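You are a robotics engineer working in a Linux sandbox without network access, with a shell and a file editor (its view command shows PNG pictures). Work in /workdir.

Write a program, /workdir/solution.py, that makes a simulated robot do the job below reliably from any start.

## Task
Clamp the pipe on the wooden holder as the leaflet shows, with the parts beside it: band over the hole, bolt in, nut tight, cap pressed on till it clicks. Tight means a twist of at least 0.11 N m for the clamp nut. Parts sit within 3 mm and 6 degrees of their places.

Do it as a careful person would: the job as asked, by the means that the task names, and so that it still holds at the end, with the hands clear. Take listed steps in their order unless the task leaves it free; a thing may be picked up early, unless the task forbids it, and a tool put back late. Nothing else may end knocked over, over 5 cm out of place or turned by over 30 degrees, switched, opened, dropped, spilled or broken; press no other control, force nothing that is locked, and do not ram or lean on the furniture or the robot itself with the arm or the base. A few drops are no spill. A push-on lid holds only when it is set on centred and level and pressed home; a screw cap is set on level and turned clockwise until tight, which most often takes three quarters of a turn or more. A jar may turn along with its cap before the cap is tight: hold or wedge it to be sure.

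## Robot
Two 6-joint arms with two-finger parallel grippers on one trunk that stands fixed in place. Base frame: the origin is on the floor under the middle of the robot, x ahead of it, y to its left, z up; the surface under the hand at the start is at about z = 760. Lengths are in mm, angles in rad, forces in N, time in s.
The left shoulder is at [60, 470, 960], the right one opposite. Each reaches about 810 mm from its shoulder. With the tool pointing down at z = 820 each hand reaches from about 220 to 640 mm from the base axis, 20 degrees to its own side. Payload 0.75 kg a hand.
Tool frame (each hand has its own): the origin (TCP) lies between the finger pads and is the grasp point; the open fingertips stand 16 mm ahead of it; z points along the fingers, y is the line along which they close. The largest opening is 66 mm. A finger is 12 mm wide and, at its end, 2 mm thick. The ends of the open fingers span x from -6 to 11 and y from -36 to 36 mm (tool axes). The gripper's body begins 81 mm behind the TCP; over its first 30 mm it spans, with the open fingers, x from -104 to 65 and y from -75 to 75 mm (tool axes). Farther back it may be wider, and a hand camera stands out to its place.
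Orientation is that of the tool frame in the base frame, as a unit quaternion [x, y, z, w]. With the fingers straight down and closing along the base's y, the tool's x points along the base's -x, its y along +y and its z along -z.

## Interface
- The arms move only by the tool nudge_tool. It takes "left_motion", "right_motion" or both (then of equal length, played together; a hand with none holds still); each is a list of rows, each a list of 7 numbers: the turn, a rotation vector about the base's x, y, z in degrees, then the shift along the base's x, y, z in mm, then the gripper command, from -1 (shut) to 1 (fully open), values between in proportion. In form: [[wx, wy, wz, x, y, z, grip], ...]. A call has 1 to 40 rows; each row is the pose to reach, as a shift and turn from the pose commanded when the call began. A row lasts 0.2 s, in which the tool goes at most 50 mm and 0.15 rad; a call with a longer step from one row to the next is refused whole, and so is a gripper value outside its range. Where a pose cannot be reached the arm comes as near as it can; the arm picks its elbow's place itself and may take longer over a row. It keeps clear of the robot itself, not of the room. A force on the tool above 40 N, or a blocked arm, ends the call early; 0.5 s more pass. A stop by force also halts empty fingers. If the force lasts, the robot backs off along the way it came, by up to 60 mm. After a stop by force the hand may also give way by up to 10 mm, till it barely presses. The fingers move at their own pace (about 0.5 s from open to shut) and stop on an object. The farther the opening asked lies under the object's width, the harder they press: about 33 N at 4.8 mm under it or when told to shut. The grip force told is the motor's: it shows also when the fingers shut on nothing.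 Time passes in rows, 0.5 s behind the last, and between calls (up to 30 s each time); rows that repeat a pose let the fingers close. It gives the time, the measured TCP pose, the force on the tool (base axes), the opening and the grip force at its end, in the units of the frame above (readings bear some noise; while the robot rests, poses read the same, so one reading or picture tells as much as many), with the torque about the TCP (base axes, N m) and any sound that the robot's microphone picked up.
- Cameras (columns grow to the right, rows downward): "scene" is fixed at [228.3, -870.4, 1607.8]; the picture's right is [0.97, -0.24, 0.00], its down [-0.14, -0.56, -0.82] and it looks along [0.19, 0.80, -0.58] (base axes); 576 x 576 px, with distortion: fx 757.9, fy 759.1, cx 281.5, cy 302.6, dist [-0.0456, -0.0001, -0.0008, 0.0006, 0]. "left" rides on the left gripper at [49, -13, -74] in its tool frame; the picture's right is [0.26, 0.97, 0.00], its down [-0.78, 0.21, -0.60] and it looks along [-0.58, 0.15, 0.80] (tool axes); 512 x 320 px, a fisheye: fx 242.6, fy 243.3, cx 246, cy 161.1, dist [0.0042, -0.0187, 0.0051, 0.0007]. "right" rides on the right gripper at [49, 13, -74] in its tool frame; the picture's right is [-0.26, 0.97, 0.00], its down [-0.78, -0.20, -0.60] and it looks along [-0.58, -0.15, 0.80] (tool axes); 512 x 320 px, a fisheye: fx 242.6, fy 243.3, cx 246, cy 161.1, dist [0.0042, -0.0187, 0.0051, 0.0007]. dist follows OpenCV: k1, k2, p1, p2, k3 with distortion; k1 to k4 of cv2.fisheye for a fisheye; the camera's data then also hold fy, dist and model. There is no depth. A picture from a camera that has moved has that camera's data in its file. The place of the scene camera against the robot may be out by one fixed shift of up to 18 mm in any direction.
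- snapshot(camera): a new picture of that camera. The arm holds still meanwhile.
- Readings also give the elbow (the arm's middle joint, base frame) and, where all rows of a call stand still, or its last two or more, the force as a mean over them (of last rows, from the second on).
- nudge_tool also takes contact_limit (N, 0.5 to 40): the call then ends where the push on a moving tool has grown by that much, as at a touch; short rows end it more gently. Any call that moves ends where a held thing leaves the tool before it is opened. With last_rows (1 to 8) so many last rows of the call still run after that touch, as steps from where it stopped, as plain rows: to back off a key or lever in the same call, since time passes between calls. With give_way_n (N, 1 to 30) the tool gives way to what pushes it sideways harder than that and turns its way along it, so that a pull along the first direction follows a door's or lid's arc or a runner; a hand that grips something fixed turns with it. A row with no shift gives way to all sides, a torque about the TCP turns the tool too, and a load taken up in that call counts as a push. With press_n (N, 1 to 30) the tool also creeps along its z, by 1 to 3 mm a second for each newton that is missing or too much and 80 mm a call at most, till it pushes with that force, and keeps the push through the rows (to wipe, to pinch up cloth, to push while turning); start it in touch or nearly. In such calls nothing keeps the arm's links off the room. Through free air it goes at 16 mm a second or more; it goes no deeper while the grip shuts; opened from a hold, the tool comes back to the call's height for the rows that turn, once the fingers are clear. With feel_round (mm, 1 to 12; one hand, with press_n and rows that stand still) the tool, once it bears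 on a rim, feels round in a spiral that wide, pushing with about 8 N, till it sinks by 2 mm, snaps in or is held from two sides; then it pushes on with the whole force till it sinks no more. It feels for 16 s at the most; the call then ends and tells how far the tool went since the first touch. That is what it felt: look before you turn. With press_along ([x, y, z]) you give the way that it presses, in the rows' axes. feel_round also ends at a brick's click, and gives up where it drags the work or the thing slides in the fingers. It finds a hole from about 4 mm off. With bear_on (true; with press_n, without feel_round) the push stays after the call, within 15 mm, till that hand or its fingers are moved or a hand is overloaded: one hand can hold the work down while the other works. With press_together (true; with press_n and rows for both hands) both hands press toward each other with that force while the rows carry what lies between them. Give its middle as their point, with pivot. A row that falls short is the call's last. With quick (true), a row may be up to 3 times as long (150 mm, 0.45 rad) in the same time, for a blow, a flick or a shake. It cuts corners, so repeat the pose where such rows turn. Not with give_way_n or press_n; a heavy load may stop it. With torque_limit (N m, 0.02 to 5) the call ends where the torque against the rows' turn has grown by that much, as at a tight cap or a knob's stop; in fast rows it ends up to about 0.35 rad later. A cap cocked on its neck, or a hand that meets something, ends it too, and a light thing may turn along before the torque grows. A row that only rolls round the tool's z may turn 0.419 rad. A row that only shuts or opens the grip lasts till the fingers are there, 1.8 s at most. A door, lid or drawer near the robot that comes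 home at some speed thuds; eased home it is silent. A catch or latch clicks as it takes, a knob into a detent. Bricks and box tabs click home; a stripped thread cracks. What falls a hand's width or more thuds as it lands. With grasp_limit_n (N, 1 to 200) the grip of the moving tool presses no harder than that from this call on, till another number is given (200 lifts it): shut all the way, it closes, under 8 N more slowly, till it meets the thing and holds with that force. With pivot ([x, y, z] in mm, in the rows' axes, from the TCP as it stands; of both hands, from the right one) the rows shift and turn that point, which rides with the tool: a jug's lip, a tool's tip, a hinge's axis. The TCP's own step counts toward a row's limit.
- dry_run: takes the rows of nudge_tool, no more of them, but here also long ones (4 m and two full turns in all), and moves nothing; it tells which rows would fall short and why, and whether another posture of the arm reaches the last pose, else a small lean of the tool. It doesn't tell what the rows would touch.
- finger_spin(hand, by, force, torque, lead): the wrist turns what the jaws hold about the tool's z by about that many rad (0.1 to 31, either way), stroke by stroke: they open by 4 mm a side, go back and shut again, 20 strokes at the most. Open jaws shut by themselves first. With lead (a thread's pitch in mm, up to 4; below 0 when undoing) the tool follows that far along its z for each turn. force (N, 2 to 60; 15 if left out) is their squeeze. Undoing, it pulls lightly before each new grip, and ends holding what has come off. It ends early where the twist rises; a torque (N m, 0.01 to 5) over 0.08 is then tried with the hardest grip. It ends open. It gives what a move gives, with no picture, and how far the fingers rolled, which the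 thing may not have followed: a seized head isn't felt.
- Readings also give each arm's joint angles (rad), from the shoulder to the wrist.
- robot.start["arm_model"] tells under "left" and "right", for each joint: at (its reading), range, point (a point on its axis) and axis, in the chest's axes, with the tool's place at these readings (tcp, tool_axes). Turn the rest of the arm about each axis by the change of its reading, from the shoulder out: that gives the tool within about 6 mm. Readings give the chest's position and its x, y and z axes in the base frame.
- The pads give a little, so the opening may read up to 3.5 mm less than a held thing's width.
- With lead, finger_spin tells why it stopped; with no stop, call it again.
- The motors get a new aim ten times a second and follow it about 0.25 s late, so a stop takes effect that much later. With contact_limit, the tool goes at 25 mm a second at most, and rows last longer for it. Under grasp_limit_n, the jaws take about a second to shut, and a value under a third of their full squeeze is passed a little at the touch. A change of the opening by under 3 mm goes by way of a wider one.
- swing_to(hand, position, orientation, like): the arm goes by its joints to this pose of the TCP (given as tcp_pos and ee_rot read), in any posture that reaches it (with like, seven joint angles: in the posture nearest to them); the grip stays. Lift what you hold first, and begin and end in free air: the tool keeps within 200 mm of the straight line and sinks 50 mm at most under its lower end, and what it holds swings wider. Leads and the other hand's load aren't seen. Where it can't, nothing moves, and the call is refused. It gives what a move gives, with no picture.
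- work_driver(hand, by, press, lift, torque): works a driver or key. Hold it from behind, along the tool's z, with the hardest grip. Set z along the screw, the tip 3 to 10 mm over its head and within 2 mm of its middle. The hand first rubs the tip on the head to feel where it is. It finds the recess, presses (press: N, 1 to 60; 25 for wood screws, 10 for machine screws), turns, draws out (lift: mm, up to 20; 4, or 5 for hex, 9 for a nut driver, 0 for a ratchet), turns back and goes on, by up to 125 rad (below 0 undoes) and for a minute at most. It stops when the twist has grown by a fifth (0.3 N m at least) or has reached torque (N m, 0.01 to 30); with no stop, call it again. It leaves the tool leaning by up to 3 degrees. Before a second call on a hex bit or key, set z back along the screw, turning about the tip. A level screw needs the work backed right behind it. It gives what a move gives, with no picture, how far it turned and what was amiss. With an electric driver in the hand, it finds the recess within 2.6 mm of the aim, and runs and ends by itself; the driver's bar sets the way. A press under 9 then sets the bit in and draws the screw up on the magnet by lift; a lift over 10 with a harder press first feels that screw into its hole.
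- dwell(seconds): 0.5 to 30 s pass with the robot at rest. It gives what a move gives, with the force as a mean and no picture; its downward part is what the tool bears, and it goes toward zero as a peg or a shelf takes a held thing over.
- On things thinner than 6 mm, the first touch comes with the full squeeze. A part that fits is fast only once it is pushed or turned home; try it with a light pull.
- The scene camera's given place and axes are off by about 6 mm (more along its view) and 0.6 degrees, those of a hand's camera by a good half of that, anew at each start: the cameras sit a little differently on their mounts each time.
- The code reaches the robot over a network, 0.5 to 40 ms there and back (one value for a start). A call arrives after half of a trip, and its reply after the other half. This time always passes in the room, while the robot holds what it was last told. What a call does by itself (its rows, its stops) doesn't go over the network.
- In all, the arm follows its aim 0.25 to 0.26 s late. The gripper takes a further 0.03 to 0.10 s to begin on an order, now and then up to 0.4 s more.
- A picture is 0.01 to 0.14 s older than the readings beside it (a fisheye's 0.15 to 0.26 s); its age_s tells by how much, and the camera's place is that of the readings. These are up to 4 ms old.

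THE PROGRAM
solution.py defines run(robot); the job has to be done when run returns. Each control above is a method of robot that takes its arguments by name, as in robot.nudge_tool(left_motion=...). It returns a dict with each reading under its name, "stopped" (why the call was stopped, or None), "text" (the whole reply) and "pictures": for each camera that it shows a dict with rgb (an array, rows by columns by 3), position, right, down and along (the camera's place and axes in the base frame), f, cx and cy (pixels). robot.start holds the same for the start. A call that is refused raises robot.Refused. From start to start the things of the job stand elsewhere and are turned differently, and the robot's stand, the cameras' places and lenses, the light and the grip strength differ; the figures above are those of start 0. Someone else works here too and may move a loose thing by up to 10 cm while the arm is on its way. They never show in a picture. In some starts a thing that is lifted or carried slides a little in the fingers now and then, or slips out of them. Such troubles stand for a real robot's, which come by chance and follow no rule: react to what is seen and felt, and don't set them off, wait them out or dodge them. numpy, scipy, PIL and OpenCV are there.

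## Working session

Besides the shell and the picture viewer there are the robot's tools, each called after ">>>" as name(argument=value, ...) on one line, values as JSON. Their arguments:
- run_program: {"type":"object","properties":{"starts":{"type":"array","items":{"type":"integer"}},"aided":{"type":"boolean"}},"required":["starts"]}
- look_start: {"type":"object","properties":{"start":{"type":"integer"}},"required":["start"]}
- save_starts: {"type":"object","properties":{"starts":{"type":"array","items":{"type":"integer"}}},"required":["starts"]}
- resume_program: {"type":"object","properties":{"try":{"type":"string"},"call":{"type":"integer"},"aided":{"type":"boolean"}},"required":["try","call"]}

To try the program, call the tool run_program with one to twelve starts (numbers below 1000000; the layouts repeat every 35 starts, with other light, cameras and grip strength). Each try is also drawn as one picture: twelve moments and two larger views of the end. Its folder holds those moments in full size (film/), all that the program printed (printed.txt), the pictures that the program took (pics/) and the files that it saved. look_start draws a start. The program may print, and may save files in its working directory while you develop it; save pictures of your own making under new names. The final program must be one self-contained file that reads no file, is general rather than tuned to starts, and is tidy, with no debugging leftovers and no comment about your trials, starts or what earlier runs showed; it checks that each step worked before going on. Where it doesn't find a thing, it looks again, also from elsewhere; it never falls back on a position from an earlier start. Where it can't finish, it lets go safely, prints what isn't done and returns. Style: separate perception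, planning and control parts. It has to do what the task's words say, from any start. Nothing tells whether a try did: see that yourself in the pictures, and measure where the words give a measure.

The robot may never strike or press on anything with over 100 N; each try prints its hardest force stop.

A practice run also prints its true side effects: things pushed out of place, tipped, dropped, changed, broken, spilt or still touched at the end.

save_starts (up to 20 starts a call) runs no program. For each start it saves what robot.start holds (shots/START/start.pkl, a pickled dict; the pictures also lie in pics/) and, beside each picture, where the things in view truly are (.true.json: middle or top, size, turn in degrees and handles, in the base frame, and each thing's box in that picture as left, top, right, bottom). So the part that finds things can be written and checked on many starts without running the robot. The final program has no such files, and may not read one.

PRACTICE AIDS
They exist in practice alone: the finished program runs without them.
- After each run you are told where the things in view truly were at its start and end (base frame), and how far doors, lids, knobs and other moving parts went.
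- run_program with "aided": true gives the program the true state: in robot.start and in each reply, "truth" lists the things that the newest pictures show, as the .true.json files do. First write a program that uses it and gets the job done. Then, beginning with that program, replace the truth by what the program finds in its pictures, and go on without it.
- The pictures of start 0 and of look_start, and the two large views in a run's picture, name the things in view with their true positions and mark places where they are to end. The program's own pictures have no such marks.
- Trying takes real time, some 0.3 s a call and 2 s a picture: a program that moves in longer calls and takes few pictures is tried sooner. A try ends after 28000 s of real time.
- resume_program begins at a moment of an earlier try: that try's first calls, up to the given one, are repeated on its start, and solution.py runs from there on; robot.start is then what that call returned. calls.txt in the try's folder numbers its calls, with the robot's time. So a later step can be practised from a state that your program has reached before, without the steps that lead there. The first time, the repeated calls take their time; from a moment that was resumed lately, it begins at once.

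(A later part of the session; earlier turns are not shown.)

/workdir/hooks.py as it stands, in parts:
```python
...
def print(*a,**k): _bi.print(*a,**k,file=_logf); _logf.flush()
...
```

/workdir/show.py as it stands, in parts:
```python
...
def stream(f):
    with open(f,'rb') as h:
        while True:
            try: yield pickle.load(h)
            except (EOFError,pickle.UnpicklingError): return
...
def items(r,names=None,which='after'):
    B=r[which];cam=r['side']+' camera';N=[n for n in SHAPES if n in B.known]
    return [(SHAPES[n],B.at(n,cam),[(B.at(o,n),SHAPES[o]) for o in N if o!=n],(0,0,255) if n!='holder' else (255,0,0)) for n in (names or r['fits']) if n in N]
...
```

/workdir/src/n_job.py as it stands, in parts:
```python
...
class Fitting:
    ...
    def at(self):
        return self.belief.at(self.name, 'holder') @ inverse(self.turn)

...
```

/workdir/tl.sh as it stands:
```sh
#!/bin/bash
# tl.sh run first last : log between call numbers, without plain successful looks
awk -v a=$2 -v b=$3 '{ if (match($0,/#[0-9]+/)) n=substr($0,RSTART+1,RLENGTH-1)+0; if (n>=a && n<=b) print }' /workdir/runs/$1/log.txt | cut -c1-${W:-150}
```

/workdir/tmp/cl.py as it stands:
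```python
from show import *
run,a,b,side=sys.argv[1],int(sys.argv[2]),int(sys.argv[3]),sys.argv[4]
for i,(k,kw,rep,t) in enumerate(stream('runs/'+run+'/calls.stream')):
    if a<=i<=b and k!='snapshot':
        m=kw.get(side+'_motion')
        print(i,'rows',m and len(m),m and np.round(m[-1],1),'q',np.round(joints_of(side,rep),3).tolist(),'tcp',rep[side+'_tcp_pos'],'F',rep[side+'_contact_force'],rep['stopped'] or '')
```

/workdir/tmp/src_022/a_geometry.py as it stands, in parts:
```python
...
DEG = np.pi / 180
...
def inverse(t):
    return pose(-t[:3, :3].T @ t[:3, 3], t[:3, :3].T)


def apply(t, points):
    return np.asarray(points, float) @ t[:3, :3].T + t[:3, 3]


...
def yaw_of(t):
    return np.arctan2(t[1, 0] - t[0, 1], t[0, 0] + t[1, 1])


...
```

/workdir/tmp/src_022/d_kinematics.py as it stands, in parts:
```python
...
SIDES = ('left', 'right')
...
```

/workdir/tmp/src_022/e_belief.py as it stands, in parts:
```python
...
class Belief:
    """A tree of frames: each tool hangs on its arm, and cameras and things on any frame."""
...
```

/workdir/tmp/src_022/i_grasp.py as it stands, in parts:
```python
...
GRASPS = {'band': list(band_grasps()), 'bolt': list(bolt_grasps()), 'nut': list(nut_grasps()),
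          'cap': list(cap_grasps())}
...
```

```bash
cd /workdir && W=150 ./tl.sh 023_start2 205 365 | grep -v "band ok" | cut -c1-140
```

```text
  #205 settle l True n1 q2 0.76 (-0.9 -0.7 0.3)(-0.9 0.1 -0.9) F(4 -6 0)
  #206 l nut ok 0.27 n35 d0.1/0 (-35.8 -0.3 74.3) t1 y-46 E(1.5 0.4 0.5) T t0 y15 slip(-1 1 1 -0 -0 -0)
  #207 r nut ok 0.42 n37 d0.2/0 (-35.8 -0.4 74.2) t1 y-46 E(1.5 0.4 0.3) T t0 y15 slip(-0 1 1 -1 0 -0)
  #212 settle l True n5 q2 0.76 (-0.1 -1.1 1.5)(-1.1 0.2 -0.9) F(-1 3 -1)
  #213 step l (0.4 -1.9 3.4)(-1.1 0.5 -0.6) F(-9 10 4) tip(-32.5 -4.5 69.6)
  #214 roll 60 True q5 0.990 lag -4 M 0.07 gap 13.5 tip(-40.5 -7.9 71.6) F(-11 12 -2)
  #215 step l (-1.4 1.0 -3.4)(0.4 0.5 -0.1) F(1 -1 -5) tip(-41.8 -7.0 75.2)
  #216 l nut ok 0.27 n35 d0.2/1 (-39.6 -2.6 72.7) t10 y-104 E(1.0 -0.0 0.8) T t10 y-44 slip(-1 0 1 -1 -1 -0)
  #217 r nut ok 0.38 n68 d0.6/1 (-39.7 -2.8 72.2) t9 y-105 E(1.0 -0.3 0.3) T t10 y-44 slip(-0 0 0 -2 -1 -1)
  #218 step l (-4.1 -1.8 0.5)(0.1 0.8 -0.6) F(7 -10 5) tip(-39.7 -5.6 69.1)
  #220 l nut ok 0.26 n65 d0.9/4 (-34.2 -1.4 66.1) t0 y14 E(1.1 -0.7 -0.8) T t0 y-41
TIGHTEN  #221 t568
  #224 settle l True n3 q2 0.74 (-0.7 -0.9 -1.9)(-0.4 -0.6 -0.3) F(6 -7 1)
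  #225 roll -120 True q5 -1.100 lag -18 M -0.06 gap 24.5 tip(-31.8 -1.2 64.1) F(-4 5 -1)
  #228 settle l True n3 q2 0.74 (0.9 -1.2 0.8)(0.7 -2.1 0.2) F(4 -3 0)
  #229 set_gap l 14.0 f 33.4
CENTRE  #229 t579
  #230 roll 120 True q5 0.998 lag -3 M 0.11 gap 13.4 tip(-41.0 -9.2 68.9) F(-6 5 -0)
  #232 l nut ok 0.34 n68 d0.4/4 (-36.8 -4.7 65.9) t0 y17 E(2.5 -1.0 0.0) T t0 y196
  #234 settle l True n1 q2 0.74 (-0.1 -0.2 0.4)(-0.5 -0.4 -0.1) F(6 -6 1)
  #235 roll -120 True q5 -1.082 lag -16 M -0.07 gap 24.6 tip(-33.6 -5.9 66.4) F(7 -7 1)
  #236 settle l True n1 q2 0.75 (1.2 0.1 0.3)(0.5 -2.0 0.6) F(-4 3 -1)
  #237 set_gap l 13.7 f 33.3
CENTRE  #237 t602
  #238 step l (-1.3 -3.3 0.9)(0.8 -0.2 -0.1) F(1 -2 -1) tip(-32.9 -2.8 68.3)
  #239 roll 120 True q5 1.000 lag 1 M 0.10 gap 13.5 tip(-41.1 -9.0 69.9) F(3 -6 2)
  #241 l nut ok 0.28 n68 d0.4/2 (-37.3 -4.4 65.2) t0 y18 E(2.0 -0.7 -0.6) T t0 y79
  #245 settle l True n3 q2 0.74 (-0.8 -0.2 -0.1)(0.1 -0.5 0.0) F(-2 3 -1)
  #246 roll -120 True q5 -1.080 lag -13 M -0.07 gap 24.6 tip(-35.1 -3.2 63.4) F(-5 6 -2)
  #248 settle l True n2 q2 0.74 (-0.0 -0.8 1.0)(-0.4 -0.6 -0.3) F(-1 1 -1)
  #249 set_gap l 13.9 f 33.2
CENTRE  #249 t626
  #250 step l (-1.2 -4.3 0.3)(0.6 -0.6 -0.1) F(4 -4 1) tip(-33.8 -4.1 67.6)
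  #251 step l (-1.8 -6.5 0.5)(1.5 -1.4 -0.4) F(9 -13 2) tip(-33.8 -3.3 67.8)
  #252 roll 120 True q5 1.035 lag -7 M 0.13 gap 13.4 tip(-41.6 -8.9 67.5) F(-2 -0 -0)
  #254 l nut ok 0.29 n68 d0.3/2 (-39.6 -6.1 64.8) t0 y12 E(1.7 -0.5 -0.1) T t11 y-45
  #258 settle l True n3 q2 0.73 (-0.3 -0.9 2.6)(-0.5 0.0 -0.1) F(2 -3 2)
  #259 roll -120 True q5 -1.042 lag -17 M -0.09 gap 24.3 tip(-36.2 -7.3 67.6) F(-6 8 -1)
  #260 settle l True n1 q2 0.74 (-0.3 -0.8 0.5)(0.4 -1.2 0.2) F(7 -9 -1)
  #261 set_gap l 13.5 f 33.5
CENTRE  #261 t652
  #262 roll 120 True q5 1.047 lag 2 M 0.14 gap 13.2 tip(-40.5 -9.8 68.2) F(-4 6 -1)
  #264 l nut ok 0.28 n68 d0.3/1 (-41.4 -12.0 64.2) t0 y11 E(1.9 -0.3 -0.6) T t15 y194
  #266 settle l True n1 q2 0.71 (0.1 0.9 -0.6)(-0.5 -0.0 -0.6) F(-7 8 1)
  #267 roll -120 True q5 -1.044 lag -13 M -0.07 gap 24.2 tip(-37.5 -11.9 66.3) F(-5 6 -1)
  #268 set_gap l 13.8 f 33.0
CENTRE  #268 t671
  #269 roll 120 True q5 1.049 lag -2 M 0.17 gap 13.3 tip(-41.5 -17.0 69.9) F(2 -3 0)
  #271 l nut ok 0.30 n55 d0.5/4 (-35.1 -16.5 63.6) t0 y16 E(2.2 -0.8 -0.3) T t0 y76
  #273 settle l True n1 q2 0.65 (-0.7 -0.2 -0.5)(-1.4 -0.1 -0.4) F(-12 12 0)
  #274 roll -120 True q5 -1.028 lag -18 M -0.13 gap 24.6 tip(-32.4 -16.8 64.4) F(-6 6 -2)
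  #275 set_gap l 13.6 f 32.9
CENTRE  #275 t688
  #276 step l (1.1 -0.1 0.2)(0.0 -0.0 -0.2) F(1 -1 -0) tip(-32.2 -17.2 67.7)
  #277 step l (1.6 -0.0 -1.2)(0.0 -0.0 -0.2) F(8 -10 0) tip(-32.1 -17.1 66.3)
  #278 step l (1.6 0.2 -1.4)(0.0 -0.0 -0.2) F(9 -11 0) tip(-32.1 -17.1 66.0)
  #279 step l (1.7 0.1 -1.5)(-0.1 -0.0 -0.1) F(9 -10 1) tip(-32.0 -17.2 65.9)
  #280 roll 120 True q5 1.063 lag 1 M 0.19 gap 13.5 tip(-38.4 -21.2 66.0) F(3 -4 -1)
  #282 l nut ok 0.36 n68 d0.7/0 (-34.7 -18.0 63.9) t0 y10 E(2.6 -0.3 0.0) T t0 y-49
  #284 settle l True n1 q2 0.65 (-0.9 -0.9 0.4)(-1.9 -0.1 -0.2) F(6 -7 -0)
  #285 roll -120 True q5 -1.021 lag -10 M -0.05 gap 24.3 tip(-32.7 -18.4 61.1) F(6 -7 0)
  #291 settle l False n6 q2 0.66 (1.1 -1.6 -1.9)(-1.2 -2.1 -0.1) F(11 -13 -2)
  #292 set_gap l 13.7 f 33.0
CENTRE  #292 t721
  #293 step l (-1.9 -3.2 0.2)(2.9 -1.5 -0.1) F(12 -15 -2) tip(-32.2 -3.0 62.9)
  #294 roll 120 True q5 1.052 lag -1 M 0.22 gap 13.5 tip(-40.7 -8.9 63.4) F(-2 0 0)
  #296 l nut ok 0.22 n63 d0.6/0 (-34.3 -3.6 62.5) t0 y10 E(2.0 -0.9 -1.3) T t0 y195
  #300 settle l False n3 q2 0.73 (0.3 -1.9 5.8)(-0.6 -0.5 -0.3) F(-3 2 2)
  #301 roll -120 True q5 -1.012 lag -12 M -0.08 gap 24.6 tip(-30.5 -4.8 66.8) F(1 -1 -2)
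  #306 settle l True n5 q2 0.76 (0.2 -0.4 -1.1)(0.4 -2.2 0.4) F(-3 3 -2)
  #307 set_gap l 14.2 f 32.8
CENTRE  #307 t754
  #308 step l (0.2 -3.8 0.1)(0.4 -0.5 -0.3) F(4 -7 1) tip(-30.2 -3.5 64.5)
  #309 roll 120 True q5 1.075 lag -2 M 0.16 gap 13.6 tip(-40.0 -8.5 64.0) F(-9 10 -2)
  #311 l nut ok 0.25 n68 d0.4/0 (-33.7 -3.6 62.0) t0 y10 E(2.6 -0.9 -0.9) T t0 y71
  #314 settle l True n2 q2 0.77 (-1.6 -1.2 1.4)(-0.3 -1.2 0.0) F(-4 5 -0)
  #315 roll -120 True q5 -1.011 lag -16 M -0.07 gap 24.4 tip(-32.5 -4.1 62.6) F(3 -3 -2)
  #318 settle l True n3 q2 0.78 (0.6 0.0 -0.6)(-1.0 -1.4 -0.1) F(-5 5 -3)
  #319 set_gap l 14.0 f 32.9
CENTRE  #319 t781
  #320 step l (-0.1 -3.6 0.0)(0.4 -0.4 -0.2) F(10 -13 2) tip(-29.9 -3.5 64.4)
  #321 roll 120 True q5 1.117 lag -5 M 0.16 gap 13.4 tip(-40.0 -8.6 65.0) F(-3 2 -2)
  #323 l nut ok 0.27 n64 d0.3/0 (-33.1 -4.1 62.0) t0 y10 E(2.2 -0.5 -0.9) T t0 y-49
  #327 settle l True n3 q2 0.76 (0.3 -0.3 -0.2)(-1.0 -0.4 -0.5) F(-5 6 -2)
  #328 roll -120 True q5 -0.970 lag -16 M -0.08 gap 24.4 tip(-29.9 -4.2 62.7) F(2 -3 -1)
  #331 settle l True n3 q2 0.75 (0.6 -1.1 0.8)(-0.4 -1.8 -0.0) F(-4 4 -1)
  #332 set_gap l 13.7 f 33.4
CENTRE  #332 t809
  #333 step l (-0.0 -4.8 0.2)(0.3 -0.3 -0.2) F(9 -11 1) tip(-29.1 -4.7 65.7)
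  #334 step l (-0.5 -3.9 0.2)(1.7 -0.5 -0.1) F(-0 -2 1) tip(-29.6 -0.8 65.7)
  #335 roll 120 True q5 1.112 lag 0 M 0.14 gap 13.2 tip(-39.7 -5.3 65.7) F(-13 13 1)
  #337 l nut ok 0.24 n68 d0.4/1 (-33.5 0.1 61.0) t0 y9 E(1.7 -0.2 -0.9) T t0 y190
  #341 settle l False n3 q2 0.77 (-1.9 1.6 -3.6)(-0.2 0.4 -0.3) F(-1 1 -3)
  #342 roll -120 True q5 -0.949 lag -11 M -0.05 gap 24.4 tip(-31.7 2.6 58.2) F(7 -7 -1)
  #343 settle l True n1 q2 0.77 (0.7 -0.9 0.3)(0.1 -1.3 0.0) F(-5 5 -1)
  #344 set_gap l 13.7 f 32.8
CENTRE  #344 t839
  #345 roll 120 True q5 1.154 lag -1 M 0.17 gap 13.3 tip(-39.7 -7.1 65.9) F(-6 7 -2)
  #347 l nut ok 0.28 n66 d0.1/1 (-33.2 -2.8 60.7) t0 y9 E(2.1 -1.1 -0.1) T t0 y69
  #349 settle l True n1 q2 0.77 (-1.8 -1.1 -0.4)(-1.0 0.3 -0.5) F(6 -8 1)
  #350 roll -120 True q5 -0.927 lag -19 M -0.04 gap 24.6 tip(-31.5 -3.8 62.7) F(8 -8 -0)
  #356 settle l False n6 q2 0.76 (1.5 -1.6 3.7)(-0.5 -2.1 -0.1) F(4 -5 1)
Setback: the fingers did not get to the nut.
FREE_HANDS  #356 t862
TAKE_STOCK nut #360 t878
  #362 r bolt NO 0.13 n18 d0.0/0 (-37.3 -2.0 38.0) t0 y-0 E(-2.0 -0.3 -0.0) T t0 y-92
  #362 r nut ok 0.41 n68 d0.5/1 (-34.0 -2.1 61.3) t0 y11 E(1.3 -0.4 0.5) T t0 y69
  #364 r bolt NO 0.25 n11 d0.0/0 (-33.3 -1.9 38.0) t0 y0 E(2.0 -0.2 0.0) T t0 y-92
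  #364 r nut ok 0.41 n68 d0.4/1 (-33.8 -1.7 61.2) t0 y9 E(1.5 -0.0 0.4) T t0 y69
```

```bash
cd /workdir && W=150 ./tl.sh 023_start2 366 600 | grep -v "band ok" | grep -v "roll -120" | cut -c1-120; grep -n "STRAIGHTEST" src/d_kinematics.py
```

```text
  #366 r bolt ok 0.19 n20 d0.3/0 (-37.1 -1.9 37.9) t0 y-0 E(-1.8 -0.2 -0.1) T t0 y-92
  #366 r nut ok 0.29 n68 d0.3/1 (-35.0 -2.1 62.9) t0 y19 E(0.3 -0.4 2.0) T t0 y69
  #366 review {'band': np.True_, 'bolt': np.False_, 'nut': np.True_}
FIT_NUT  #366 t894
REACH_FOR_NUT  #366 t894
  #373 l nut ok 0.32 n68 d0.2/2 (-33.8 -1.7 60.9) t0 y8 E(1.5 0.0 0.1) T t0 y69
  #381 settle l True n6 q2 0.72 (0.4 0.1 -1.5)(0.1 -0.4 -0.2) F(2 -3 -1)
  #383 roll 60 True q5 0.066 lag -5 M 0.07 gap 24.6 tip(-32.2 -6.2 68.3) F(-6 6 0)
  #384 settle l True n1 q2 0.75 (-0.1 -0.8 0.4)(-0.7 -0.2 -0.3) F(6 -6 0)
  #385 set_gap l 13.1 f 33.2
  #386 roll -60 True q5 -0.963 lag -19 M -0.13 gap 13.1 tip(-30.2 -2.1 64.2) F(-2 2 -0)
  #388 l nut ok 0.26 n68 d0.3/5 (-33.9 -4.1 61.6) t0 y5 E(1.4 0.6 -0.3) T t0 y125
TIGHTEN  #389 t943
  #390 settle l True n1 q2 0.75 (1.3 -0.5 -0.8)(-0.5 -0.7 -0.0) F(8 -9 -1)
  #394 settle l True n4 q2 0.75 (1.1 -1.3 -0.6)(-0.7 -0.7 -0.2) F(6 -7 -0)
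  #395 set_gap l 13.8 f 33.4
CENTRE  #395 t950
  #396 step l (-0.2 -4.6 -0.1)(0.4 -0.3 -0.2) F(9 -12 1) tip(-29.5 -4.5 63.4)
  #397 step l (-0.8 -5.7 0.5)(1.3 -0.8 -0.3) F(8 -9 1) tip(-29.8 -2.6 64.0)
  #398 roll 120 True q5 1.122 lag -3 M 0.13 gap 13.4 tip(-39.5 -6.2 64.8) F(-11 12 0)
  #400 l nut ok 0.29 n64 d0.2/1 (-33.7 -2.8 60.9) t0 y9 E(1.6 -0.1 0.1) T t0 y10
  #403 settle l True n2 q2 0.77 (-1.0 0.6 -2.1)(-0.5 -0.6 -0.3) F(7 -6 1)
  #405 settle l True n1 q2 0.77 (1.0 -0.6 0.1)(0.1 -2.0 0.4) F(6 -7 -2)
  #406 set_gap l 14.0 f 32.4
CENTRE  #406 t978
  #407 roll 120 True q5 1.129 lag 3 M 0.13 gap 13.5 tip(-38.7 -8.1 64.1) F(-7 6 -0)
  #409 l nut ok 0.31 n60 d0.3/3 (-33.6 -3.5 60.5) t0 y7 E(1.7 -0.8 -0.4) T t0 y249
  #411 settle l True n1 q2 0.78 (-1.6 -0.7 0.0)(-1.0 -0.6 -0.3) F(-5 5 -2)
  #414 settle l True n2 q2 0.78 (0.5 -0.7 0.9)(-0.2 -2.5 0.2) F(-2 2 -0)
  #415 set_gap l 13.3 f 33.0
CENTRE  #415 t996
  #416 step l (0.7 -3.9 -0.1)(0.4 -0.5 -0.2) F(5 -8 -0) tip(-30.0 -4.0 64.3)
  #417 nudge_tool: stopped in row 17 (left hand): the held thing left the tool; the commanded pose is now the measured o
  #417 roll 120 False q5 0.960 lag -0 M -0.06 gap 0.0 tip(-33.2 -8.2 68.5) F(1 0 0)
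Setback: the fingers slipped off the nut.
FREE_HANDS  #417 t1006
TAKE_STOCK nut #422 t1021
  #424 r bolt ok 0.31 n23 d0.2/0 (-37.7 -3.9 38.0) t0 y0 E(1.6 -0.3 -0.0) T t0 y-93
  #424 r nut ok 0.36 n68 d0.5/2 (-37.1 -3.6 59.3) t0 y22 E(2.2 0.1 -0.6) T t0 y146
  #426 r bolt ok 0.37 n33 d0.5/1 (-37.1 -4.0 37.6) t1 y-0 E(2.0 -0.3 -0.4) T t0 y-93
  #426 r nut ok 0.36 n68 d0.7/2 (-37.5 -4.1 60.4) t0 y22 E(1.8 -0.5 0.5) T t0 y146
  #428 r bolt ok 0.23 n20 d0.1/0 (-37.7 -3.8 38.0) t0 y-0 E(1.6 -0.1 0.0) T t0 y-93
  #428 r nut ok 0.25 n68 d0.3/1 (-36.7 -4.0 59.1) t0 y21 E(2.6 -0.3 -0.7) T t0 y146
  #428 review {'band': np.True_, 'bolt': np.True_, 'nut': np.True_}
FIT_NUT  #428 t1040
REACH_FOR_NUT  #428 t1040
  #435 l nut ok 0.20 n68 d0.2/1 (-36.0 -3.5 57.0) t0 y29 E(3.3 0.2 -2.8) T t0 y146
  #440 settle l True n3 q2 0.82 (0.4 -0.5 0.1)(-1.3 -1.8 0.3) F(12 -13 -1)
  #443 settle l True n2 q2 0.84 (-0.4 -1.0 -0.8)(-1.5 -1.7 0.6) F(-2 2 -2)
  #444 roll 120 True q5 0.719 lag 15 M 0.11 gap 23.9 tip(-38.8 -7.0 60.9) F(-3 3 -1)
  #446 settle l True n2 q2 0.84 (-0.6 -0.7 0.6)(-2.1 -1.5 0.2) F(3 -4 0)
  #447 set_gap l 13.5 f 32.9
  #448 roll -60 True q5 -0.318 lag -16 M -0.16 gap 13.5 tip(-33.8 -5.5 64.3) F(-5 6 -1)
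  #450 l nut ok 0.25 n60 d1.3/3 (-36.2 -6.6 58.6) t1 y28 E(3.1 -0.9 -2.3) T t0 y206
TIGHTEN  #451 t1096
  #452 settle l True n1 q2 0.78 (-0.6 -0.1 -0.5)(-1.0 -1.2 0.3) F(-7 10 1)
  #453 set_gap l 13.6 f 32.9
CENTRE  #453 t1100
  #454 step l (-2.0 -4.9 -0.0)(1.2 -0.4 0.3) F(8 -9 1) tip(-35.5 -6.2 61.5)
  #455 step l (-2.7 -5.7 -0.1)(2.2 -1.0 0.5) F(8 -10 1) tip(-35.6 -4.0 61.5)
  #456 step l (-3.2 -3.2 0.1)(1.0 1.0 0.2) F(-2 2 -0) tip(-36.0 -1.5 61.6)
  #457 step l (-2.4 -2.9 0.2)(1.4 0.3 0.5) F(8 -10 1) tip(-35.2 -1.2 61.7)
  #458 roll 60 True q5 0.705 lag 16 M 0.15 gap 13.5 tip(-40.1 -1.7 62.5) F(-7 8 -1)
  #460 l nut ok 0.28 n68 d0.9/0 (-37.4 1.6 58.3) t0 y30 E(1.9 -0.8 -1.5) T t0 y153
  #462 settle l True n1 q2 0.78 (-1.5 0.5 1.6)(0.2 -0.1 0.4) F(4 -3 2)
  #463 roll -60 True q5 -0.346 lag -2 M -0.08 gap 24.1 tip(-37.0 0.2 60.1) F(9 -11 -1)
  #469 settle l True n6 q2 0.80 (-0.8 -1.3 -1.4)(0.3 -1.0 0.4) F(2 -3 -1)
  #470 set_gap l 13.3 f 33.3
CENTRE  #470 t1128
  #471 step l (-2.0 -1.4 0.5)(-0.5 -0.7 0.2) F(5 -5 0) tip(-32.3 -3.3 61.1)
  #472 step l (-1.5 -3.0 0.1)(-0.4 -1.1 0.5) F(4 -6 -0) tip(-31.3 -3.5 60.8)
  #473 step l (-1.6 -4.2 0.2)(0.1 -1.5 0.4) F(2 -4 -0) tip(-31.4 -3.1 60.9)
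  #474 step l (-2.0 -2.9 0.1)(0.5 -1.8 0.8) F(10 -11 2) tip(-31.8 -1.8 60.8)
  #475 roll 120 True q5 1.700 lag 18 M 0.11 gap 13.7 tip(-40.0 -0.9 60.4) F(2 -2 0)
  #477 l nut ok 0.20 n58 d2.0/1 (-36.1 -0.3 57.8) t1 y49 E(1.2 -1.7 -2.0) T t0 y38
  #480 settle l True n2 q2 0.81 (0.8 1.9 -0.5)(0.6 -1.6 0.2) F(3 -1 0)
  #484 settle l True n3 q2 0.81 (-0.5 -1.0 0.4)(-0.9 -1.0 0.3) F(2 -3 -0)
  #485 set_gap l 13.6 f 32.9
CENTRE  #485 t1170
  #486 step l (-1.9 -1.7 0.6)(-0.1 -0.4 0.2) F(1 -1 -1) tip(-31.7 -3.9 62.9)
  #487 step l (-2.1 -3.5 0.1)(-0.1 -0.9 0.5) F(10 -11 2) tip(-31.5 -3.9 62.4)
  #488 step l (-2.5 -4.1 0.3)(0.4 -1.2 0.3) F(3 -4 -1) tip(-31.8 -3.2 62.6)
  #489 step l (-2.5 -3.1 0.2)(0.8 -1.5 0.4) F(1 -2 -1) tip(-31.8 -2.3 62.5)
  #490 roll 120 True q5 1.696 lag 20 M 0.15 gap 13.7 tip(-39.6 -1.1 61.7) F(2 -3 -0)
  #492 l nut ok 0.22 n61 d1.1/3 (-36.4 -0.6 57.6) t1 y27 E(0.9 -1.9 -1.2) T t0 y-82
  #496 settle l True n3 q2 0.82 (-1.4 1.9 0.5)(0.3 -1.1 0.2) F(-6 7 -1)
  #503 settle l False n6 q2 0.83 (-0.3 -1.7 -1.1)(-0.5 -2.5 0.5) F(6 -6 -1)
  #504 set_gap l 13.6 f 32.6
CENTRE  #504 t1214
  #505 step l (-1.1 -1.7 0.4)(0.1 -0.8 0.2) F(-0 0 0) tip(-31.3 -3.5 61.3)
  #506 step l (-1.8 -2.7 0.6)(0.3 -0.7 0.3) F(-2 4 0) tip(-31.5 -2.8 61.5)
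  #507 step l (-1.8 -2.0 0.0)(0.9 -0.9 0.7) F(4 -4 -0) tip(-31.5 -1.0 60.9)
  #508 step l (-0.8 -0.2 0.1)(0.3 -1.3 0.5) F(8 -10 2) tip(-30.6 -2.8 61.0)
  #509 roll 120 True q5 1.674 lag 19 M 0.19 gap 14.0 tip(-37.5 -2.9 59.9) F(4 -6 3)
  #511 l nut ok 0.17 n60 d0.7/1 (-35.4 -1.6 57.4) t0 y11 E(-0.1 -1.0 -1.4) T t0 y156
  #519 settle l False n6 q2 0.86 (-1.7 -0.2 -3.7)(-2.1 -1.6 0.3) F(-3 3 -2)
Setback: the fingers did not get to the nut.
FREE_HANDS  #519 t1257
TAKE_STOCK nut #523 t1270
  #525 r bolt ok 0.33 n30 d0.4/0 (-34.7 -1.0 37.9) t0 y0 E(0.6 -0.3 -0.1) T t0 y-93
  #525 r nut ok 0.30 n66 d0.6/2 (-33.8 -0.5 57.5) t0 y32 E(1.5 0.2 -1.3) T t0 y156
  #527 r bolt ok 0.28 n25 d0.6/1 (-33.6 -0.2 37.6) t1 y-0 E(1.5 0.4 -0.4) T t0 y-93
  #527 r nut ok 0.35 n66 d0.6/1 (-34.1 0.1 57.6) t0 y31 E(1.2 0.8 -1.3) T t0 y156
  #529 r bolt ok 0.29 n32 d0.2/0 (-34.3 -0.7 37.9) t0 y0 E(0.9 -0.1 -0.1) T t0 y-93
  #529 r nut ok 0.25 n68 d0.2/1 (-34.4 -0.8 58.9) t0 y39 E(0.8 -0.1 0.0) T t0 y156
  #529 review {'band': np.True_, 'bolt': np.True_, 'nut': np.True_}
FIT_NUT  #529 t1286
REACH_FOR_NUT  #529 t1286
  #536 l nut ok 0.19 n68 d0.2/1 (-34.3 -0.5 58.8) t0 y39 E(1.0 0.2 -0.1) T t0 y156
  #541 settle l True n3 q2 0.78 (-1.3 -0.8 -0.5)(-1.2 -0.5 0.2) F(12 -14 -2)
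  #543 settle l True n1 q2 0.78 (-1.6 -0.4 -1.0)(-0.7 -0.1 0.0) F(-4 4 -1)
  #544 roll 60 True q5 0.559 lag 4 M 0.05 gap 24.1 tip(-35.2 -5.8 64.9) F(-9 10 0)
  #548 settle l True n4 q2 0.77 (-1.2 1.2 0.7)(-0.6 0.3 -0.0) F(4 -3 1)
  #549 set_gap l 13.1 f 33.2
  #550 roll -60 True q5 -0.482 lag -9 M -0.13 gap 13.0 tip(-32.9 -2.4 62.7) F(6 -6 0)
  #552 l nut ok 0.21 n60 d0.4/3 (-35.0 -3.5 57.6) t0 y33 E(2.3 -0.8 -1.2) T t0 y216
TIGHTEN  #553 t1335
  #554 settle l True n1 q2 0.78 (-1.0 -0.7 -0.4)(-1.4 -0.2 -0.0) F(-4 4 0)
  #555 settle l True n1 q2 0.78 (-1.0 -0.9 -0.3)(-1.5 -0.3 -0.1) F(-4 6 -0)
  #556 set_gap l 13.4 f 32.7
CENTRE  #556 t1338
  #557 step l (-0.8 -4.5 0.0)(-0.1 0.0 0.3) F(6 -8 2) tip(-32.6 -6.0 62.2)
  #558 step l (-1.3 -5.5 -0.2)(0.7 -0.4 0.3) F(10 -12 1) tip(-32.6 -4.0 62.0)
  #559 roll 60 True q5 0.527 lag 14 M 0.13 gap 13.4 tip(-36.8 -5.1 62.8) F(-9 10 -0)
  #561 l nut ok 0.26 n68 d0.9/2 (-36.3 -1.9 58.2) t0 y48 E(1.0 -0.2 -0.7) T t0 y165
  #564 settle l True n2 q2 0.80 (-2.0 0.7 1.3)(-1.3 0.2 -0.0) F(4 -3 0)
  #565 roll -60 True q5 -0.501 lag -16 M -0.12 gap 24.5 tip(-34.7 -4.6 62.6) F(2 -4 -1)
  #571 settle l True n6 q2 0.82 (-0.8 -0.3 -1.8)(-1.3 -0.9 0.1) F(7 -8 1)
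  #572 set_gap l 13.5 f 32.7
CENTRE  #572 t1363
  #573 step l (-2.0 -2.4 0.1)(0.1 -0.2 0.2) F(6 -8 3) tip(-33.1 -3.5 59.8)
  #574 step l (-2.2 -4.8 -0.0)(0.4 -0.7 0.3) F(6 -7 1) tip(-32.9 -3.4 59.7)
  #575 step l (-1.9 -5.0 0.0)(0.7 -1.1 0.5) F(8 -10 1) tip(-32.5 -3.1 59.8)
  #576 step l (-1.4 -4.4 0.1)(1.1 -1.4 0.5) F(4 -4 1) tip(-32.1 -2.5 59.9)
  #577 roll 120 True q5 1.545 lag 11 M 0.12 gap 13.9 tip(-35.5 -2.9 59.2) F(7 -8 4)
  #579 l nut ok 0.18 n68 d1.0/2 (-34.7 -1.9 57.6) t0 y2 E(0.6 -0.2 -0.2) T t0 y44
  #587 settle l True n6 q2 0.81 (-0.8 -1.3 -0.3)(-0.5 -2.3 0.4) F(-4 6 -2)
  #588 set_gap l 13.3 f 33.4
CENTRE  #588 t1407
  #589 step l (-2.2 -4.0 0.2)(0.2 -0.5 0.4) F(6 -8 -0) tip(-31.6 -5.5 62.1)
  #590 step l (-3.1 -5.2 -0.0)(0.8 -1.1 0.6) F(9 -12 1) tip(-32.1 -3.7 61.8)
  #591 step l (-2.8 -4.6 0.2)(1.1 -1.7 0.6) F(4 -5 -0) tip(-31.7 -3.2 62.0)
  #592 step l (-2.2 -4.3 0.1)(-0.4 -0.3 0.2) F(4 -6 2) tip(-31.2 -2.9 62.0)
  #593 nudge_tool: stopped in row 20 (left hand): the held thing left the tool; the commanded pose is now the measured o
  #593 roll 120 False q5 0.531 lag -0 M -0.07 gap 0.0 tip(-34.9 -7.6 66.0) F(-3 3 0)
Setback: the fingers slipped off the nut.
FREE_HANDS  #593 t1423
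TAKE_STOCK nut #598 t1437
  #600 r bolt ok 0.31 n30 d0.3/0 (-34.6 -4.9 37.9) t0 y0 E(0.7 -0.2 -0.1) T t0 y-92
  #600 r nut ok 0.27 n67 d0.4/0 (-34.3 -4.5 57.3) t0 y40 E(1.0 0.2 -0.5) T t0 y-23
9:STRAIGHTEST = 0.42   # the elbow is never told to go straighter
49:                             / (2 * upper * FOREARM), -1, np.cos(STRAIGHTEST - skewed)))
```

```bash
cd /workdir && W=170 ./tl.sh 023_start12 94 152 | cut -c1-130; ./py tmp/cl.py 023_start12 103 109 right;  for r in runs/023_start*; do echo $r; awk '/^FIT_BOLT/{exit} /^SLIP_ON/{f=1}  f && /line|step/' $r/log.txt | cut -c1-110; done; sed -n 1,61p src/d_kinematics.py
```

```text
  #96 r band ok 0.30 n173 d0.8/1 (0.5 -135.2 64.0) r-0.2 y-0 E(-0.2 -0.5 -0.1) T t12 y1 slip(-1 0 1 -1 -1 -2)
  #98 r band ok 0.37 n173 d0.8/1 (-1.1 -135.9 61.1) r-0.5 y-0 E(-0.8 -1.1 -1.0) T t12 y1 slip(-1 0 0 -0 -1 -2)
  #99 l band ok 0.32 n226 d1.4/3 (-0.4 -136.4 61.6) r2.2 y-0 E(-0.1 -1.6 0.2) T t12 y1 slip(-1 0 0 -0 1 -2)
  #100 line r (-0.6 -1.0 -1.9)(-0.4 0.0 0.2) F(-9 -7 -0) tip(1.8 -148.4 61.1)
  #101 r band ok 0.38 n174 d0.4/1 (-0.9 -126.1 61.1) r-1.3 y0 E(0.4 -1.4 -0.3) T t14 y1 slip(-1 0 0 0 -0 -2)
  #102 l band ok 0.36 n221 d0.6/2 (-0.5 -126.4 61.1) r0.9 y0 E(0.8 -1.8 0.3) T t14 y1 slip(-1 -0 -0 1 2 -2)
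  #104 settle r True n2 q2 1.14 (0.7 -1.5 -1.8)(0.8 0.4 0.7) F(-1 -0 -2)
  #105 line r (1.5 -1.8 0.3)(-0.1 -0.3 0.1) F(-1 -2 3) tip(4.0 -124.5 45.2)
  #106 r band ok 0.33 n174 d0.5/1 (0.6 -103.0 49.1) r0.0 y1 E(0.9 -1.5 -0.9) T t2 y2 slip(-1 -0 0 1 2 -1)
  #107 l band ok 0.39 n223 d0.5/2 (0.6 -103.3 49.3) r1.6 y1 E(0.9 -1.9 -0.2) T t2 y2 slip(-1 -0 0 1 3 -1)
  #108 nudge_tool: stopped in row 7 (right hand): the force on the tool passed its limit at 40 N (the readings are from after the 
  #108 line r (0.6 -35.3 -1.8)(-0.9 2.0 0.5) F(4 2 3) tip(2.8 -111.6 42.8)
Setback: the band ran into something.
FREE_HANDS  #108 t346
TAKE_STOCK band #113 t360
  #115 l band ok 0.36 n199 d0.6/1 (0.0 -90.5 49.3) r3.0 y-0 E(1.4 -1.8 0.1) T t4 y0
  #117 l band ok 0.39 n87 d0.1/0 (0.0 -90.0 49.3) r2.9 y-0 E(1.3 -1.3 0.1) T t4 y0
  #119 l band ok 0.40 n224 d0.8/1 (-0.1 -89.7 49.2) r3.8 y0 E(1.2 -1.1 0.3) T t4 y0
  #119 review {'band': np.True_}
FIT_BAND  #119 t375
  #119 plan band ('right', 22, False)
PICK right band #119 t375
  #123 r band ok 0.41 n208 d0.5/0 (-0.1 -89.4 49.3) r3.7 y0 E(1.2 -0.7 0.3) T t4 y0
  #125 r band ok 0.37 n189 d0.4/0 (-0.2 -89.3 49.3) r3.6 y0 E(1.2 -0.7 0.3) T t4 y0
  #128 r band ok 0.31 n185 d0.1/0 (-0.2 -89.3 49.3) r3.6 y0 E(1.2 -0.6 0.3) T t4 y0
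  #129 settle r True n1 q2 1.14 (0.8 -1.2 0.5)(-0.6 -0.3 0.2) F(4 2 -1)
  #130 step r (0.5 -1.4 -2.1)(-0.1 -0.1 0.2) F(-3 -1 2) tip(0.5 -112.0 42.3)
  #135 settle r True n5 q2 1.14 (1.1 -1.3 -0.9)(0.1 -0.2 0.1) F(2 2 -1)
  #136 set_gap r 31.2 f 32.8
  #138 line r (-0.3 1.0 0.4)(-0.1 -0.3 -0.1) F(-9 -11 2) tip(1.5 -76.5 43.6)
  #139 r band ok 0.38 n166 d0.9/2 (-0.5 -54.1 50.7) r-1.3 y0 E(0.8 -1.4 0.4) T t1 y1 slip(0 -1 1 0 -2 0)
  #140 l band ok 0.36 n220 d0.7/1 (-0.4 -53.8 50.4) r-0.9 y0 E(0.9 -1.2 0.1) T t1 y1 slip(0 -0 0 1 -2 0)
  #141 line r (-0.8 1.7 0.8)(-0.1 -0.6 -0.2) F(-12 -15 0) tip(0.5 -21.4 43.7)
  #142 r band ok 0.35 n169 d0.3/0 (-0.9 1.9 50.8) r0.3 y-0 E(0.4 -0.3 0.9) T t1 y0 slip(0 -0 1 1 -2 0)
  #143 l band ok 0.37 n213 d0.2/0 (-0.9 1.8 50.7) r0.3 y-0 E(0.4 -0.4 0.8) T t1 y0 slip(0 -0 1 1 -2 1)
  #144 step r (0.4 1.4 -0.0)(-0.3 -0.4 0.2) F(-4 -3 -1) tip(0.7 -21.1 44.1)
  #145 step r (0.8 2.2 -0.3)(-0.8 -0.5 -0.0) F(2 2 -1) tip(0.6 -21.6 43.8)
  #146 r band ok 0.37 n167 d0.3/0 (-0.6 1.1 50.3) r-0.4 y-0 E(0.7 0.9 0.2) T t1 y0 slip(0 -0 1 1 -2 1)
  #147 l band ok 0.37 n214 d0.2/1 (-0.5 1.0 50.4) r-0.5 y-0 E(0.8 0.8 0.2) T t1 y0 slip(0 -0 1 2 -2 1)
LEAVE  #147 t430
  #151 r band ok 0.38 n203 d0.4/0 (-0.1 -1.1 49.4) r-5.2 y-0 E(1.2 -0.4 -0.1) T t5 y0
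  #152 l band ok 0.34 n224 d0.4/0 (0.0 -1.2 49.5) r-5.2 y0 E(1.4 -0.5 0.1) T t5 y0
FIT_BOLT  #152 t437
INSPECT bolt #152 t437
103 rows 1 [ 0.7 -0.8  0.6  1.7 -0.3  6.  -1. ] q [0.614, 0.799, 1.134, 0.284, 0.946, 1.904] tcp [516.7, -92.7, 832.4] F [-1.8, -1.3, -0.6] 
104 rows 1 [-0.1 -0.   0.   0.1  0.1  0.1 -1. ] q [0.614, 0.799, 1.134, 0.284, 0.942, 1.902] tcp [517.2, -92.4, 832.7] F [-1.0, -0.4, -1.8] 
105 rows 27 [ 11.1   0.9  -0.2  -3.3  16.3 -31.2  -1. ] q [0.588, 0.82, 1.232, 0.595, 0.766, 1.658] tcp [516.5, -72.4, 813.4] F [-0.6, -1.5, 2.8] 
108 rows 11 [  0.8  -1.3   0.8 -14.4  69.    8.7  -1. ] q [0.611, 0.859, 1.155, 0.545, 0.806, 1.749] tcp [516.4, -59.4, 812.1] F [4.1, 2.4, 3.3] stopped in row 7 (right hand): the force on the tool passed its limit at 40 N (the readings are from after the stop); the commanded pose is now the measured one
109 rows 2 [ 0.1 -0.2  0.   0.5  0.4  2.3 -1. ] q [0.611, 0.857, 1.154, 0.541, 0.806, 1.751] tcp [516.4, -59.4, 812.3] F [0.7, 1.4, 1.6] 
runs/023_start11
  #55 line l (0.6 1.7 -1.0)(0.2 -0.5 -0.1) F(1 -2 2) tip(3.8 -101.1 52.0)
  #58 line l (-3.0 -5.7 1.5)(-0.3 0.0 -0.4) F(-10 5 3) tip(0.1 -82.6 45.6)
  #61 line l (-2.9 -2.0 1.7)(-0.0 0.3 -0.5) F(7 -8 -1) tip(0.4 -32.8 46.0)
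  #64 line l (-2.7 -0.1 1.5)(0.1 0.6 -0.4) F(6 -6 -0) tip(0.2 22.9 45.6)
runs/023_start12
  #100 line r (-0.6 -1.0 -1.9)(-0.4 0.0 0.2) F(-9 -7 -0) tip(1.8 -148.4 61.1)
  #105 line r (1.5 -1.8 0.3)(-0.1 -0.3 0.1) F(-1 -2 3) tip(4.0 -124.5 45.2)
  #108 line r (0.6 -35.3 -1.8)(-0.9 2.0 0.5) F(4 2 3) tip(2.8 -111.6 42.8)
  #130 step r (0.5 -1.4 -2.1)(-0.1 -0.1 0.2) F(-3 -1 2) tip(0.5 -112.0 42.3)
  #138 line r (-0.3 1.0 0.4)(-0.1 -0.3 -0.1) F(-9 -11 2) tip(1.5 -76.5 43.6)
  #141 line r (-0.8 1.7 0.8)(-0.1 -0.6 -0.2) F(-12 -15 0) tip(0.5 -21.4 43.7)
  #144 step r (0.4 1.4 -0.0)(-0.3 -0.4 0.2) F(-4 -3 -1) tip(0.7 -21.1 44.1)
  #145 step r (0.8 2.2 -0.3)(-0.8 -0.5 -0.0) F(2 2 -1) tip(0.6 -21.6 43.8)
runs/023_start2
  #77 line r (0.8 -1.8 -0.9)(0.0 -0.1 0.0) F(-9 -6 -1) tip(1.7 -149.6 63.7)
  #81 line r (0.8 -1.5 0.2)(-0.1 -0.1 0.2) F(0 -0 3) tip(1.4 -125.1 45.8)
  #84 line r (-0.3 4.1 -0.5)(-0.0 -0.2 0.1) F(-7 -8 -1) tip(-0.1 -73.0 44.4)
  #87 line r (-0.8 0.6 -0.1)(0.1 -0.1 -0.1) F(-10 -12 -0) tip(-0.6 -22.9 44.8)
runs/023_start25
  #126 line l (0.4 0.5 -2.0)(-0.0 -0.1 -0.5) F(14 -10 -4) tip(2.5 -104.3 48.9)
  #132 line l (-0.9 -3.1 0.7)(-0.4 0.2 -0.6) F(-10 6 1) tip(1.2 -81.6 42.6)
  #135 line l (-0.9 0.5 0.4)(0.1 0.6 -0.3) F(12 -12 -2) tip(1.2 -31.5 42.2)
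  #138 line l (-1.3 3.1 0.8)(0.2 1.0 -0.1) F(10 -10 -3) tip(1.1 24.8 42.2)
  #141 step l (-0.2 3.4 0.2)(-0.3 0.1 -0.1) F(1 -0 -2) tip(1.0 25.8 42.5)
  #142 step l (-0.2 5.9 0.2)(-1.7 0.6 -0.2) F(-12 7 4) tip(1.2 25.4 42.5)
  #143 step l (-0.0 2.9 0.2)(-1.1 -0.1 -0.2) F(-7 5 1) tip(1.4 22.4 42.6)
runs/023_start5
  #74 line r (-0.2 0.8 0.0)(0.0 -0.1 0.1) F(4 2 -4) tip(-0.1 -147.5 65.7)
  #77 line r (1.1 -3.6 0.1)(-0.3 -0.2 0.2) F(2 1 -1) tip(1.1 -127.8 45.9)
  #80 line r (-0.2 -2.2 -2.5)(-0.6 -0.0 -0.1) F(-9 -12 1) tip(-0.3 -80.4 43.6)
  #83 line r (-0.8 0.4 -3.4)(-0.2 0.1 0.1) F(-10 -13 -1) tip(-0.9 -23.9 42.9)
runs/023_start6
  #74 line r (-0.2 -1.4 -0.7)(-0.4 0.3 0.0) F(11 6 -5) tip(-1.0 -150.4 62.8)
  #78 line r (0.2 -1.6 -1.4)(-0.3 -0.2 0.1) F(-3 0 2) tip(-0.7 -126.1 42.7)
  #81 line r (-0.5 2.4 -0.5)(-0.4 -0.4 0.1) F(-6 -8 -1) tip(-1.5 -76.0 43.0)
  #84 line r (-0.6 1.4 0.3)(-0.3 -0.5 0.1) F(-7 -9 -1) tip(-1.8 -23.3 43.5)

# ======================================================================================
# Geometry of the arms
# ======================================================================================

SIDES = ('left', 'right')
SHOULDERS = {'left': np.array([60.0, 470, 960]), 'right': np.array([60.0, -470, 960])}
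UPPER_ARM, FOREARM, HAND = np.array([59.55, 0, 300]), 300.0, 199.7
STRAIGHTEST = 0.42   # the elbow is never told to go straighter
JOINT_LOW = np.array([-2.9, -1.7, 0.53, -2.2, 0.15, -2.95])
JOINT_HIGH = np.array([2.9, 1.195, 2.75, 2.2, 2.1, 2.95])
DOWN = np.diag([-1.0, 1.0, -1.0])


def other_side(side):
    return SIDES[1 - SIDES.index(side)]


def joints_of(side, reply):
    """The six joint angles of a reply, signed alike for both arms."""
    q = np.array(reply[side + '_joint angles'], float)[[0, 1, 3, 4, 5, 6]]
    return q * (-1, 1, 1, -1, 1, -1) if side == 'left' else q


def chain(side, q):
    """The tool's pose, the joints' places, and each joint's motion as (shift, turn) columns."""
    at, rot, places, axes = SHOULDERS[side], np.eye(3), [], []
    for angle, axis, link in zip(q, (Z, Y, Y, Z, Y, Z),
                                 (0 * Z, UPPER_ARM, FOREARM * Z, 0 * Z, 0 * Z, HAND * Z)):
        places.append(at)
        axes.append(rot @ axis)
        rot = rot @ turn(axis * angle)
        at = at + rot @ link
    return pose(at, rot), np.array(places), np.hstack([np.cross(places, axes), axes]).T


def forward(side, q):
    return chain(side, q)[0]


def solve(side, tools):
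    """Joint angles for one tool pose or a stack of them; beyond reach, the nearest."""
    tools = np.asarray(tools)
    rot = tools[..., :3, :3]
    x, y, z = np.moveaxis(tools[..., :3, 3] - HAND * rot[..., 2] - SHOULDERS[side], -1, 0)
    waist, out = np.arctan2(y, x), np.hypot(x, y)
    upper, skewed = np.linalg.norm(UPPER_ARM), np.arctan2(UPPER_ARM[0], UPPER_ARM[2])
    bend = np.arccos(np.clip((out ** 2 + z ** 2 - upper ** 2 - FOREARM ** 2)
                             / (2 * upper * FOREARM), -1, np.cos(STRAIGHTEST - skewed)))
    lean = np.arctan2(out, z) - np.arctan2(FOREARM * np.sin(bend), upper + FOREARM * np.cos(bend))
    c, s, cw, sw = np.cos(lean + bend), np.sin(lean + bend), np.cos(waist), np.sin(waist)
    forearm = np.array([[cw * c, sw * c, -s], [-sw, cw, 0 * c], [cw * s, sw * s, c]])
    m = np.moveaxis(forearm, (0, 1), (-2, -1)) @ rot
    return np.stack([waist, lean - skewed, bend + skewed, np.arctan2(m[..., 1, 2], m[..., 0, 2]),
                     np.arccos(np.clip(m[..., 2, 2], -1, 1)),
                     np.arctan2(m[..., 2, 1], -m[..., 2, 0])], -1)


def joint_room(q):
    """How far the nearest joint is from the end of its useful range; below 0 out of reach."""
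    return np.minimum(q - JOINT_LOW, JOINT_HIGH - q).min(-1)
```

```bash
cd /workdir && sed -n 1,60p show.py
```

```text
"""python3 show.py rundir [first last | n1,n2] [scale] [zoom name]"""
from dev import *
import sys
def stream(f):
    with open(f,'rb') as h:
        while True:
            try: yield pickle.load(h)
            except (EOFError,pickle.UnpicklingError): return
def loadrun(d,keep=lambda r:True):
    if os.path.exists(d+'/pics.stream'):
        R={}
        for x in stream(d+'/pics.stream'):
            if x['kind']=='pic':
                if keep(x): x['data']['rgb']=cv2.imdecode(x['data']['rgb'],1);x['after']=x['before'];x['fits']={};R[x['key']]=x
            elif x['key'] in R: r=R[x['key']];r['after']=x['after'];r['fits'][x['name']]=x['fit']
        R=list(R.values())
    else: R=pickle.load(open(d+'/pics.pkl','rb'))
    for r in R:
        for k in('before','after'):
            b=Belief();b.__dict__.update(r[k]);r[k]=b
            if b.cov is None: b.cov=np.zeros((6*len(b.slots),)*2)
    return R
def recpic(r):
    p=Picture(r['data']);p.camera=r['side']+' camera';mask_fingers(p,r['before'].at(p.camera,r['side']),r['gap']);return p
def items(r,names=None,which='after'):
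    B=r[which];cam=r['side']+' camera';N=[n for n in SHAPES if n in B.known]
    return [(SHAPES[n],B.at(n,cam),[(B.at(o,n),SHAPES[o]) for o in N if o!=n],(0,0,255) if n!='holder' else (255,0,0)) for n in (names or r['fits']) if n in N]
if __name__=='__main__':
    R=loadrun(sys.argv[1]);sel=sys.argv[2];zoom=sys.argv[3] if len(sys.argv)>3 else None
    if '-' in sel: a,b=map(int,sel.split('-'));R=[r for r in R if a<=r['no']<=b]
    else: R=[r for r in R if r['no'] in list(map(int,sel.split(',')))]
    ims=[];raw=os.environ.get('RAW');sc=float(os.environ.get('SC',3 if zoom else 1))
    for r in R:
        p=recpic(r);it=[] if raw else items(r)
        if zoom:
            c=p.project(apply(r['after'].at(zoom.split(':')[0],p.camera),eval(zoom.split(':')[1]) if ':' in zoom else [0,0,0]))
            ims.append(draw(p,it,sc,c,(400,320),'%d %s'%(r['no'],r['side'])))
        else: ims.append(draw(p,it,sc,label='%d %s'%(r['no'],r['side'])))
    sheet(ims,min(len(ims),int(os.environ.get('COLS',4 if zoom else 3))))
```

```bash
cd /workdir && cat > tmp/y1.py <<'E'
from show import *
import glob
for d in sorted(glob.glob('runs/02[123]_start*')):
    last=None;rows=[]
    for x in stream(d+'/pics.stream'):
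        if x['kind']=='pic': pic=x
        elif x['name']=='band' and 'band' in pic['truth'] and 'slip_on' in pic['where']:
            b=Belief();b.__dict__.update(x['after']);b.cov=np.zeros((6*len(b.slots),)*2)
            s=b.parents['band']
            if s not in SIDES: continue
            g=b.at('band',s);h=b.at('band','holder')
            # signed twist of band about world z needed to make its axis square to closing direction
            c=b.at(s,'holder')[:3,1];a=h[:3,1]
            tw=np.arcsin(a@c)/DEG*-np.sign(c[0])
            off=(g@np.r_[0,0,0,1])[1]
            gp=apply(inverse(g),(1.5,0,10.5))
            rows.append((yaw_of(h)/DEG-(pic['truth']['band']['yaw']+90+180)%360+180,tw,gp[0]))
    if rows: print(d,np.round(np.mean(rows,0),1),len(rows))
E
./py tmp/y1.py
```

```text
runs/021_start11 [1.1 2.3 2.5] 7
runs/021_start14 [-0.3  0.9  1.8] 7
runs/021_start18 [-1.  -0.5  0.8] 7
runs/021_start2 [-0.3  0.2  1.4] 7
runs/021_start25 [-0.2  0.  -0.5] 7
runs/021_start4 [0.  0.2 0.2] 7
runs/022_start11 [0.4 2.  1.9] 7
runs/022_start12 [-1.6 -2.2  2.5] 7
runs/022_start2 [-0.9 -0.8  0.6] 7
runs/022_start25 [180.1   0.4  -0.4] 7
runs/022_start34 [1.2 1.7 1.1] 7
runs/022_start5 [-1.3 -2.6  1. ] 7
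runs/023_start11 [ 0.1 -0.5  3.8] 7
runs/023_start12 [-1.1 -1.7  1.9] 7
runs/023_start2 [-0.6 -1.3  0.8] 7
runs/023_start25 [0.1 0.6 1.6] 7
runs/023_start5 [-2.  -2.3  0.9] 7
runs/023_start6 [-0.8 -0.3  0.1] 7
```

```bash
cd /workdir && cat > tmp/y2.py <<'E'
from show import *
import glob,collections
O=collections.defaultdict(list)
for d in sorted(glob.glob('runs/02[23]_start*')):
    rows=collections.defaultdict(list)
    for x in stream(d+'/pics.stream'):
        if x['kind']=='pic': pic=x
        elif x['name'] in GRASPS and x['name'] in pic['truth'] and 'look' in pic['where']:
            n=x['name'];b=Belief();b.__dict__.update(x['after']);b.cov=np.zeros((6*len(b.slots),)*2)
            s=b.parents[n]
            if s not in SIDES: continue
            at=b.values[n];axis=at[:3,1 if n=='band' else 2]
            grip=at[:3,3]+axis*(axis@(np.array([2.5,0,12])-at[:3,3]))
            mid=dict(band=(-16,0,0),bolt=(0,0,15),nut=(0,0,4.15),cap=(0,0,13.5))[n]
            e=apply(b.at(n,'holder'),mid)-(pic['truth'][n]['centre']-pic['H'])-(1.3,-0.5,0)
            rows[n].append((grip[1],axis[1]/DEG,e@b.at(s,'holder')[:3,1]))
    for n,r in rows.items(): O[n].append(np.median(r,0))
for n,r in O.items(): print(n);print(np.round(np.array(r).T,1))
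E
./py tmp/y2.py
```

```text
band
[[ 1.4 -2.5 -0.7  0.1  0.9 -0.3  3.6 -1.6 -0.4  1.7 -0.5  0.1]
 [ 1.8  2.   0.7 -0.5  2.3  1.8 -0.3  1.   1.1  0.9  2.2  0.2]
 [ 1.2 -1.2 -0.5 -0.1  0.6 -0.1  3.6 -0.5 -0.6  1.4 -0.1 -0.2]]
bolt
[[-0.6  0.6  0.3  0.1  0.3  0.3  0.4  1.3  0.3 -0.1  0.5 -0.4]
 [-1.7  0.9  0.8 -0.8  1.6 -0.3  0.2 -0.4  1.2 -0.1  0.5 -1.4]
 [ 0.1  0.4  0.5  0.4  0.1  0.2  0.6  0.3  0.4  0.1  0.5  0. ]]
nut
[[-0.2  0.2  0.4  0.  -0.1  0.8  0.5  0.7  0.7  0.1  0.6 -0.6]
 [-1.2  1.4  0.3 -2.   0.8  0.2  1.2  1.7  0.3  0.6 -0.6 -0.2]
 [ 0.2  0.2 -0.2  0.2  0.6  1.   0.8  0.2  0.4  0.2  0.4  0. ]]
cap
[[ 0.2 -0.2 -0.5  0.2 -0.2  0.3 -0.3  0.3  0.3]
 [ 1.2 -0.8 -0.3  2.  -0.7  0.7 -0.5  2.6 -1.1]
 [-0.3 -0.2  0.5 -0.5 -0.1  0.2 -0.1 -0.4  0.1]]
```

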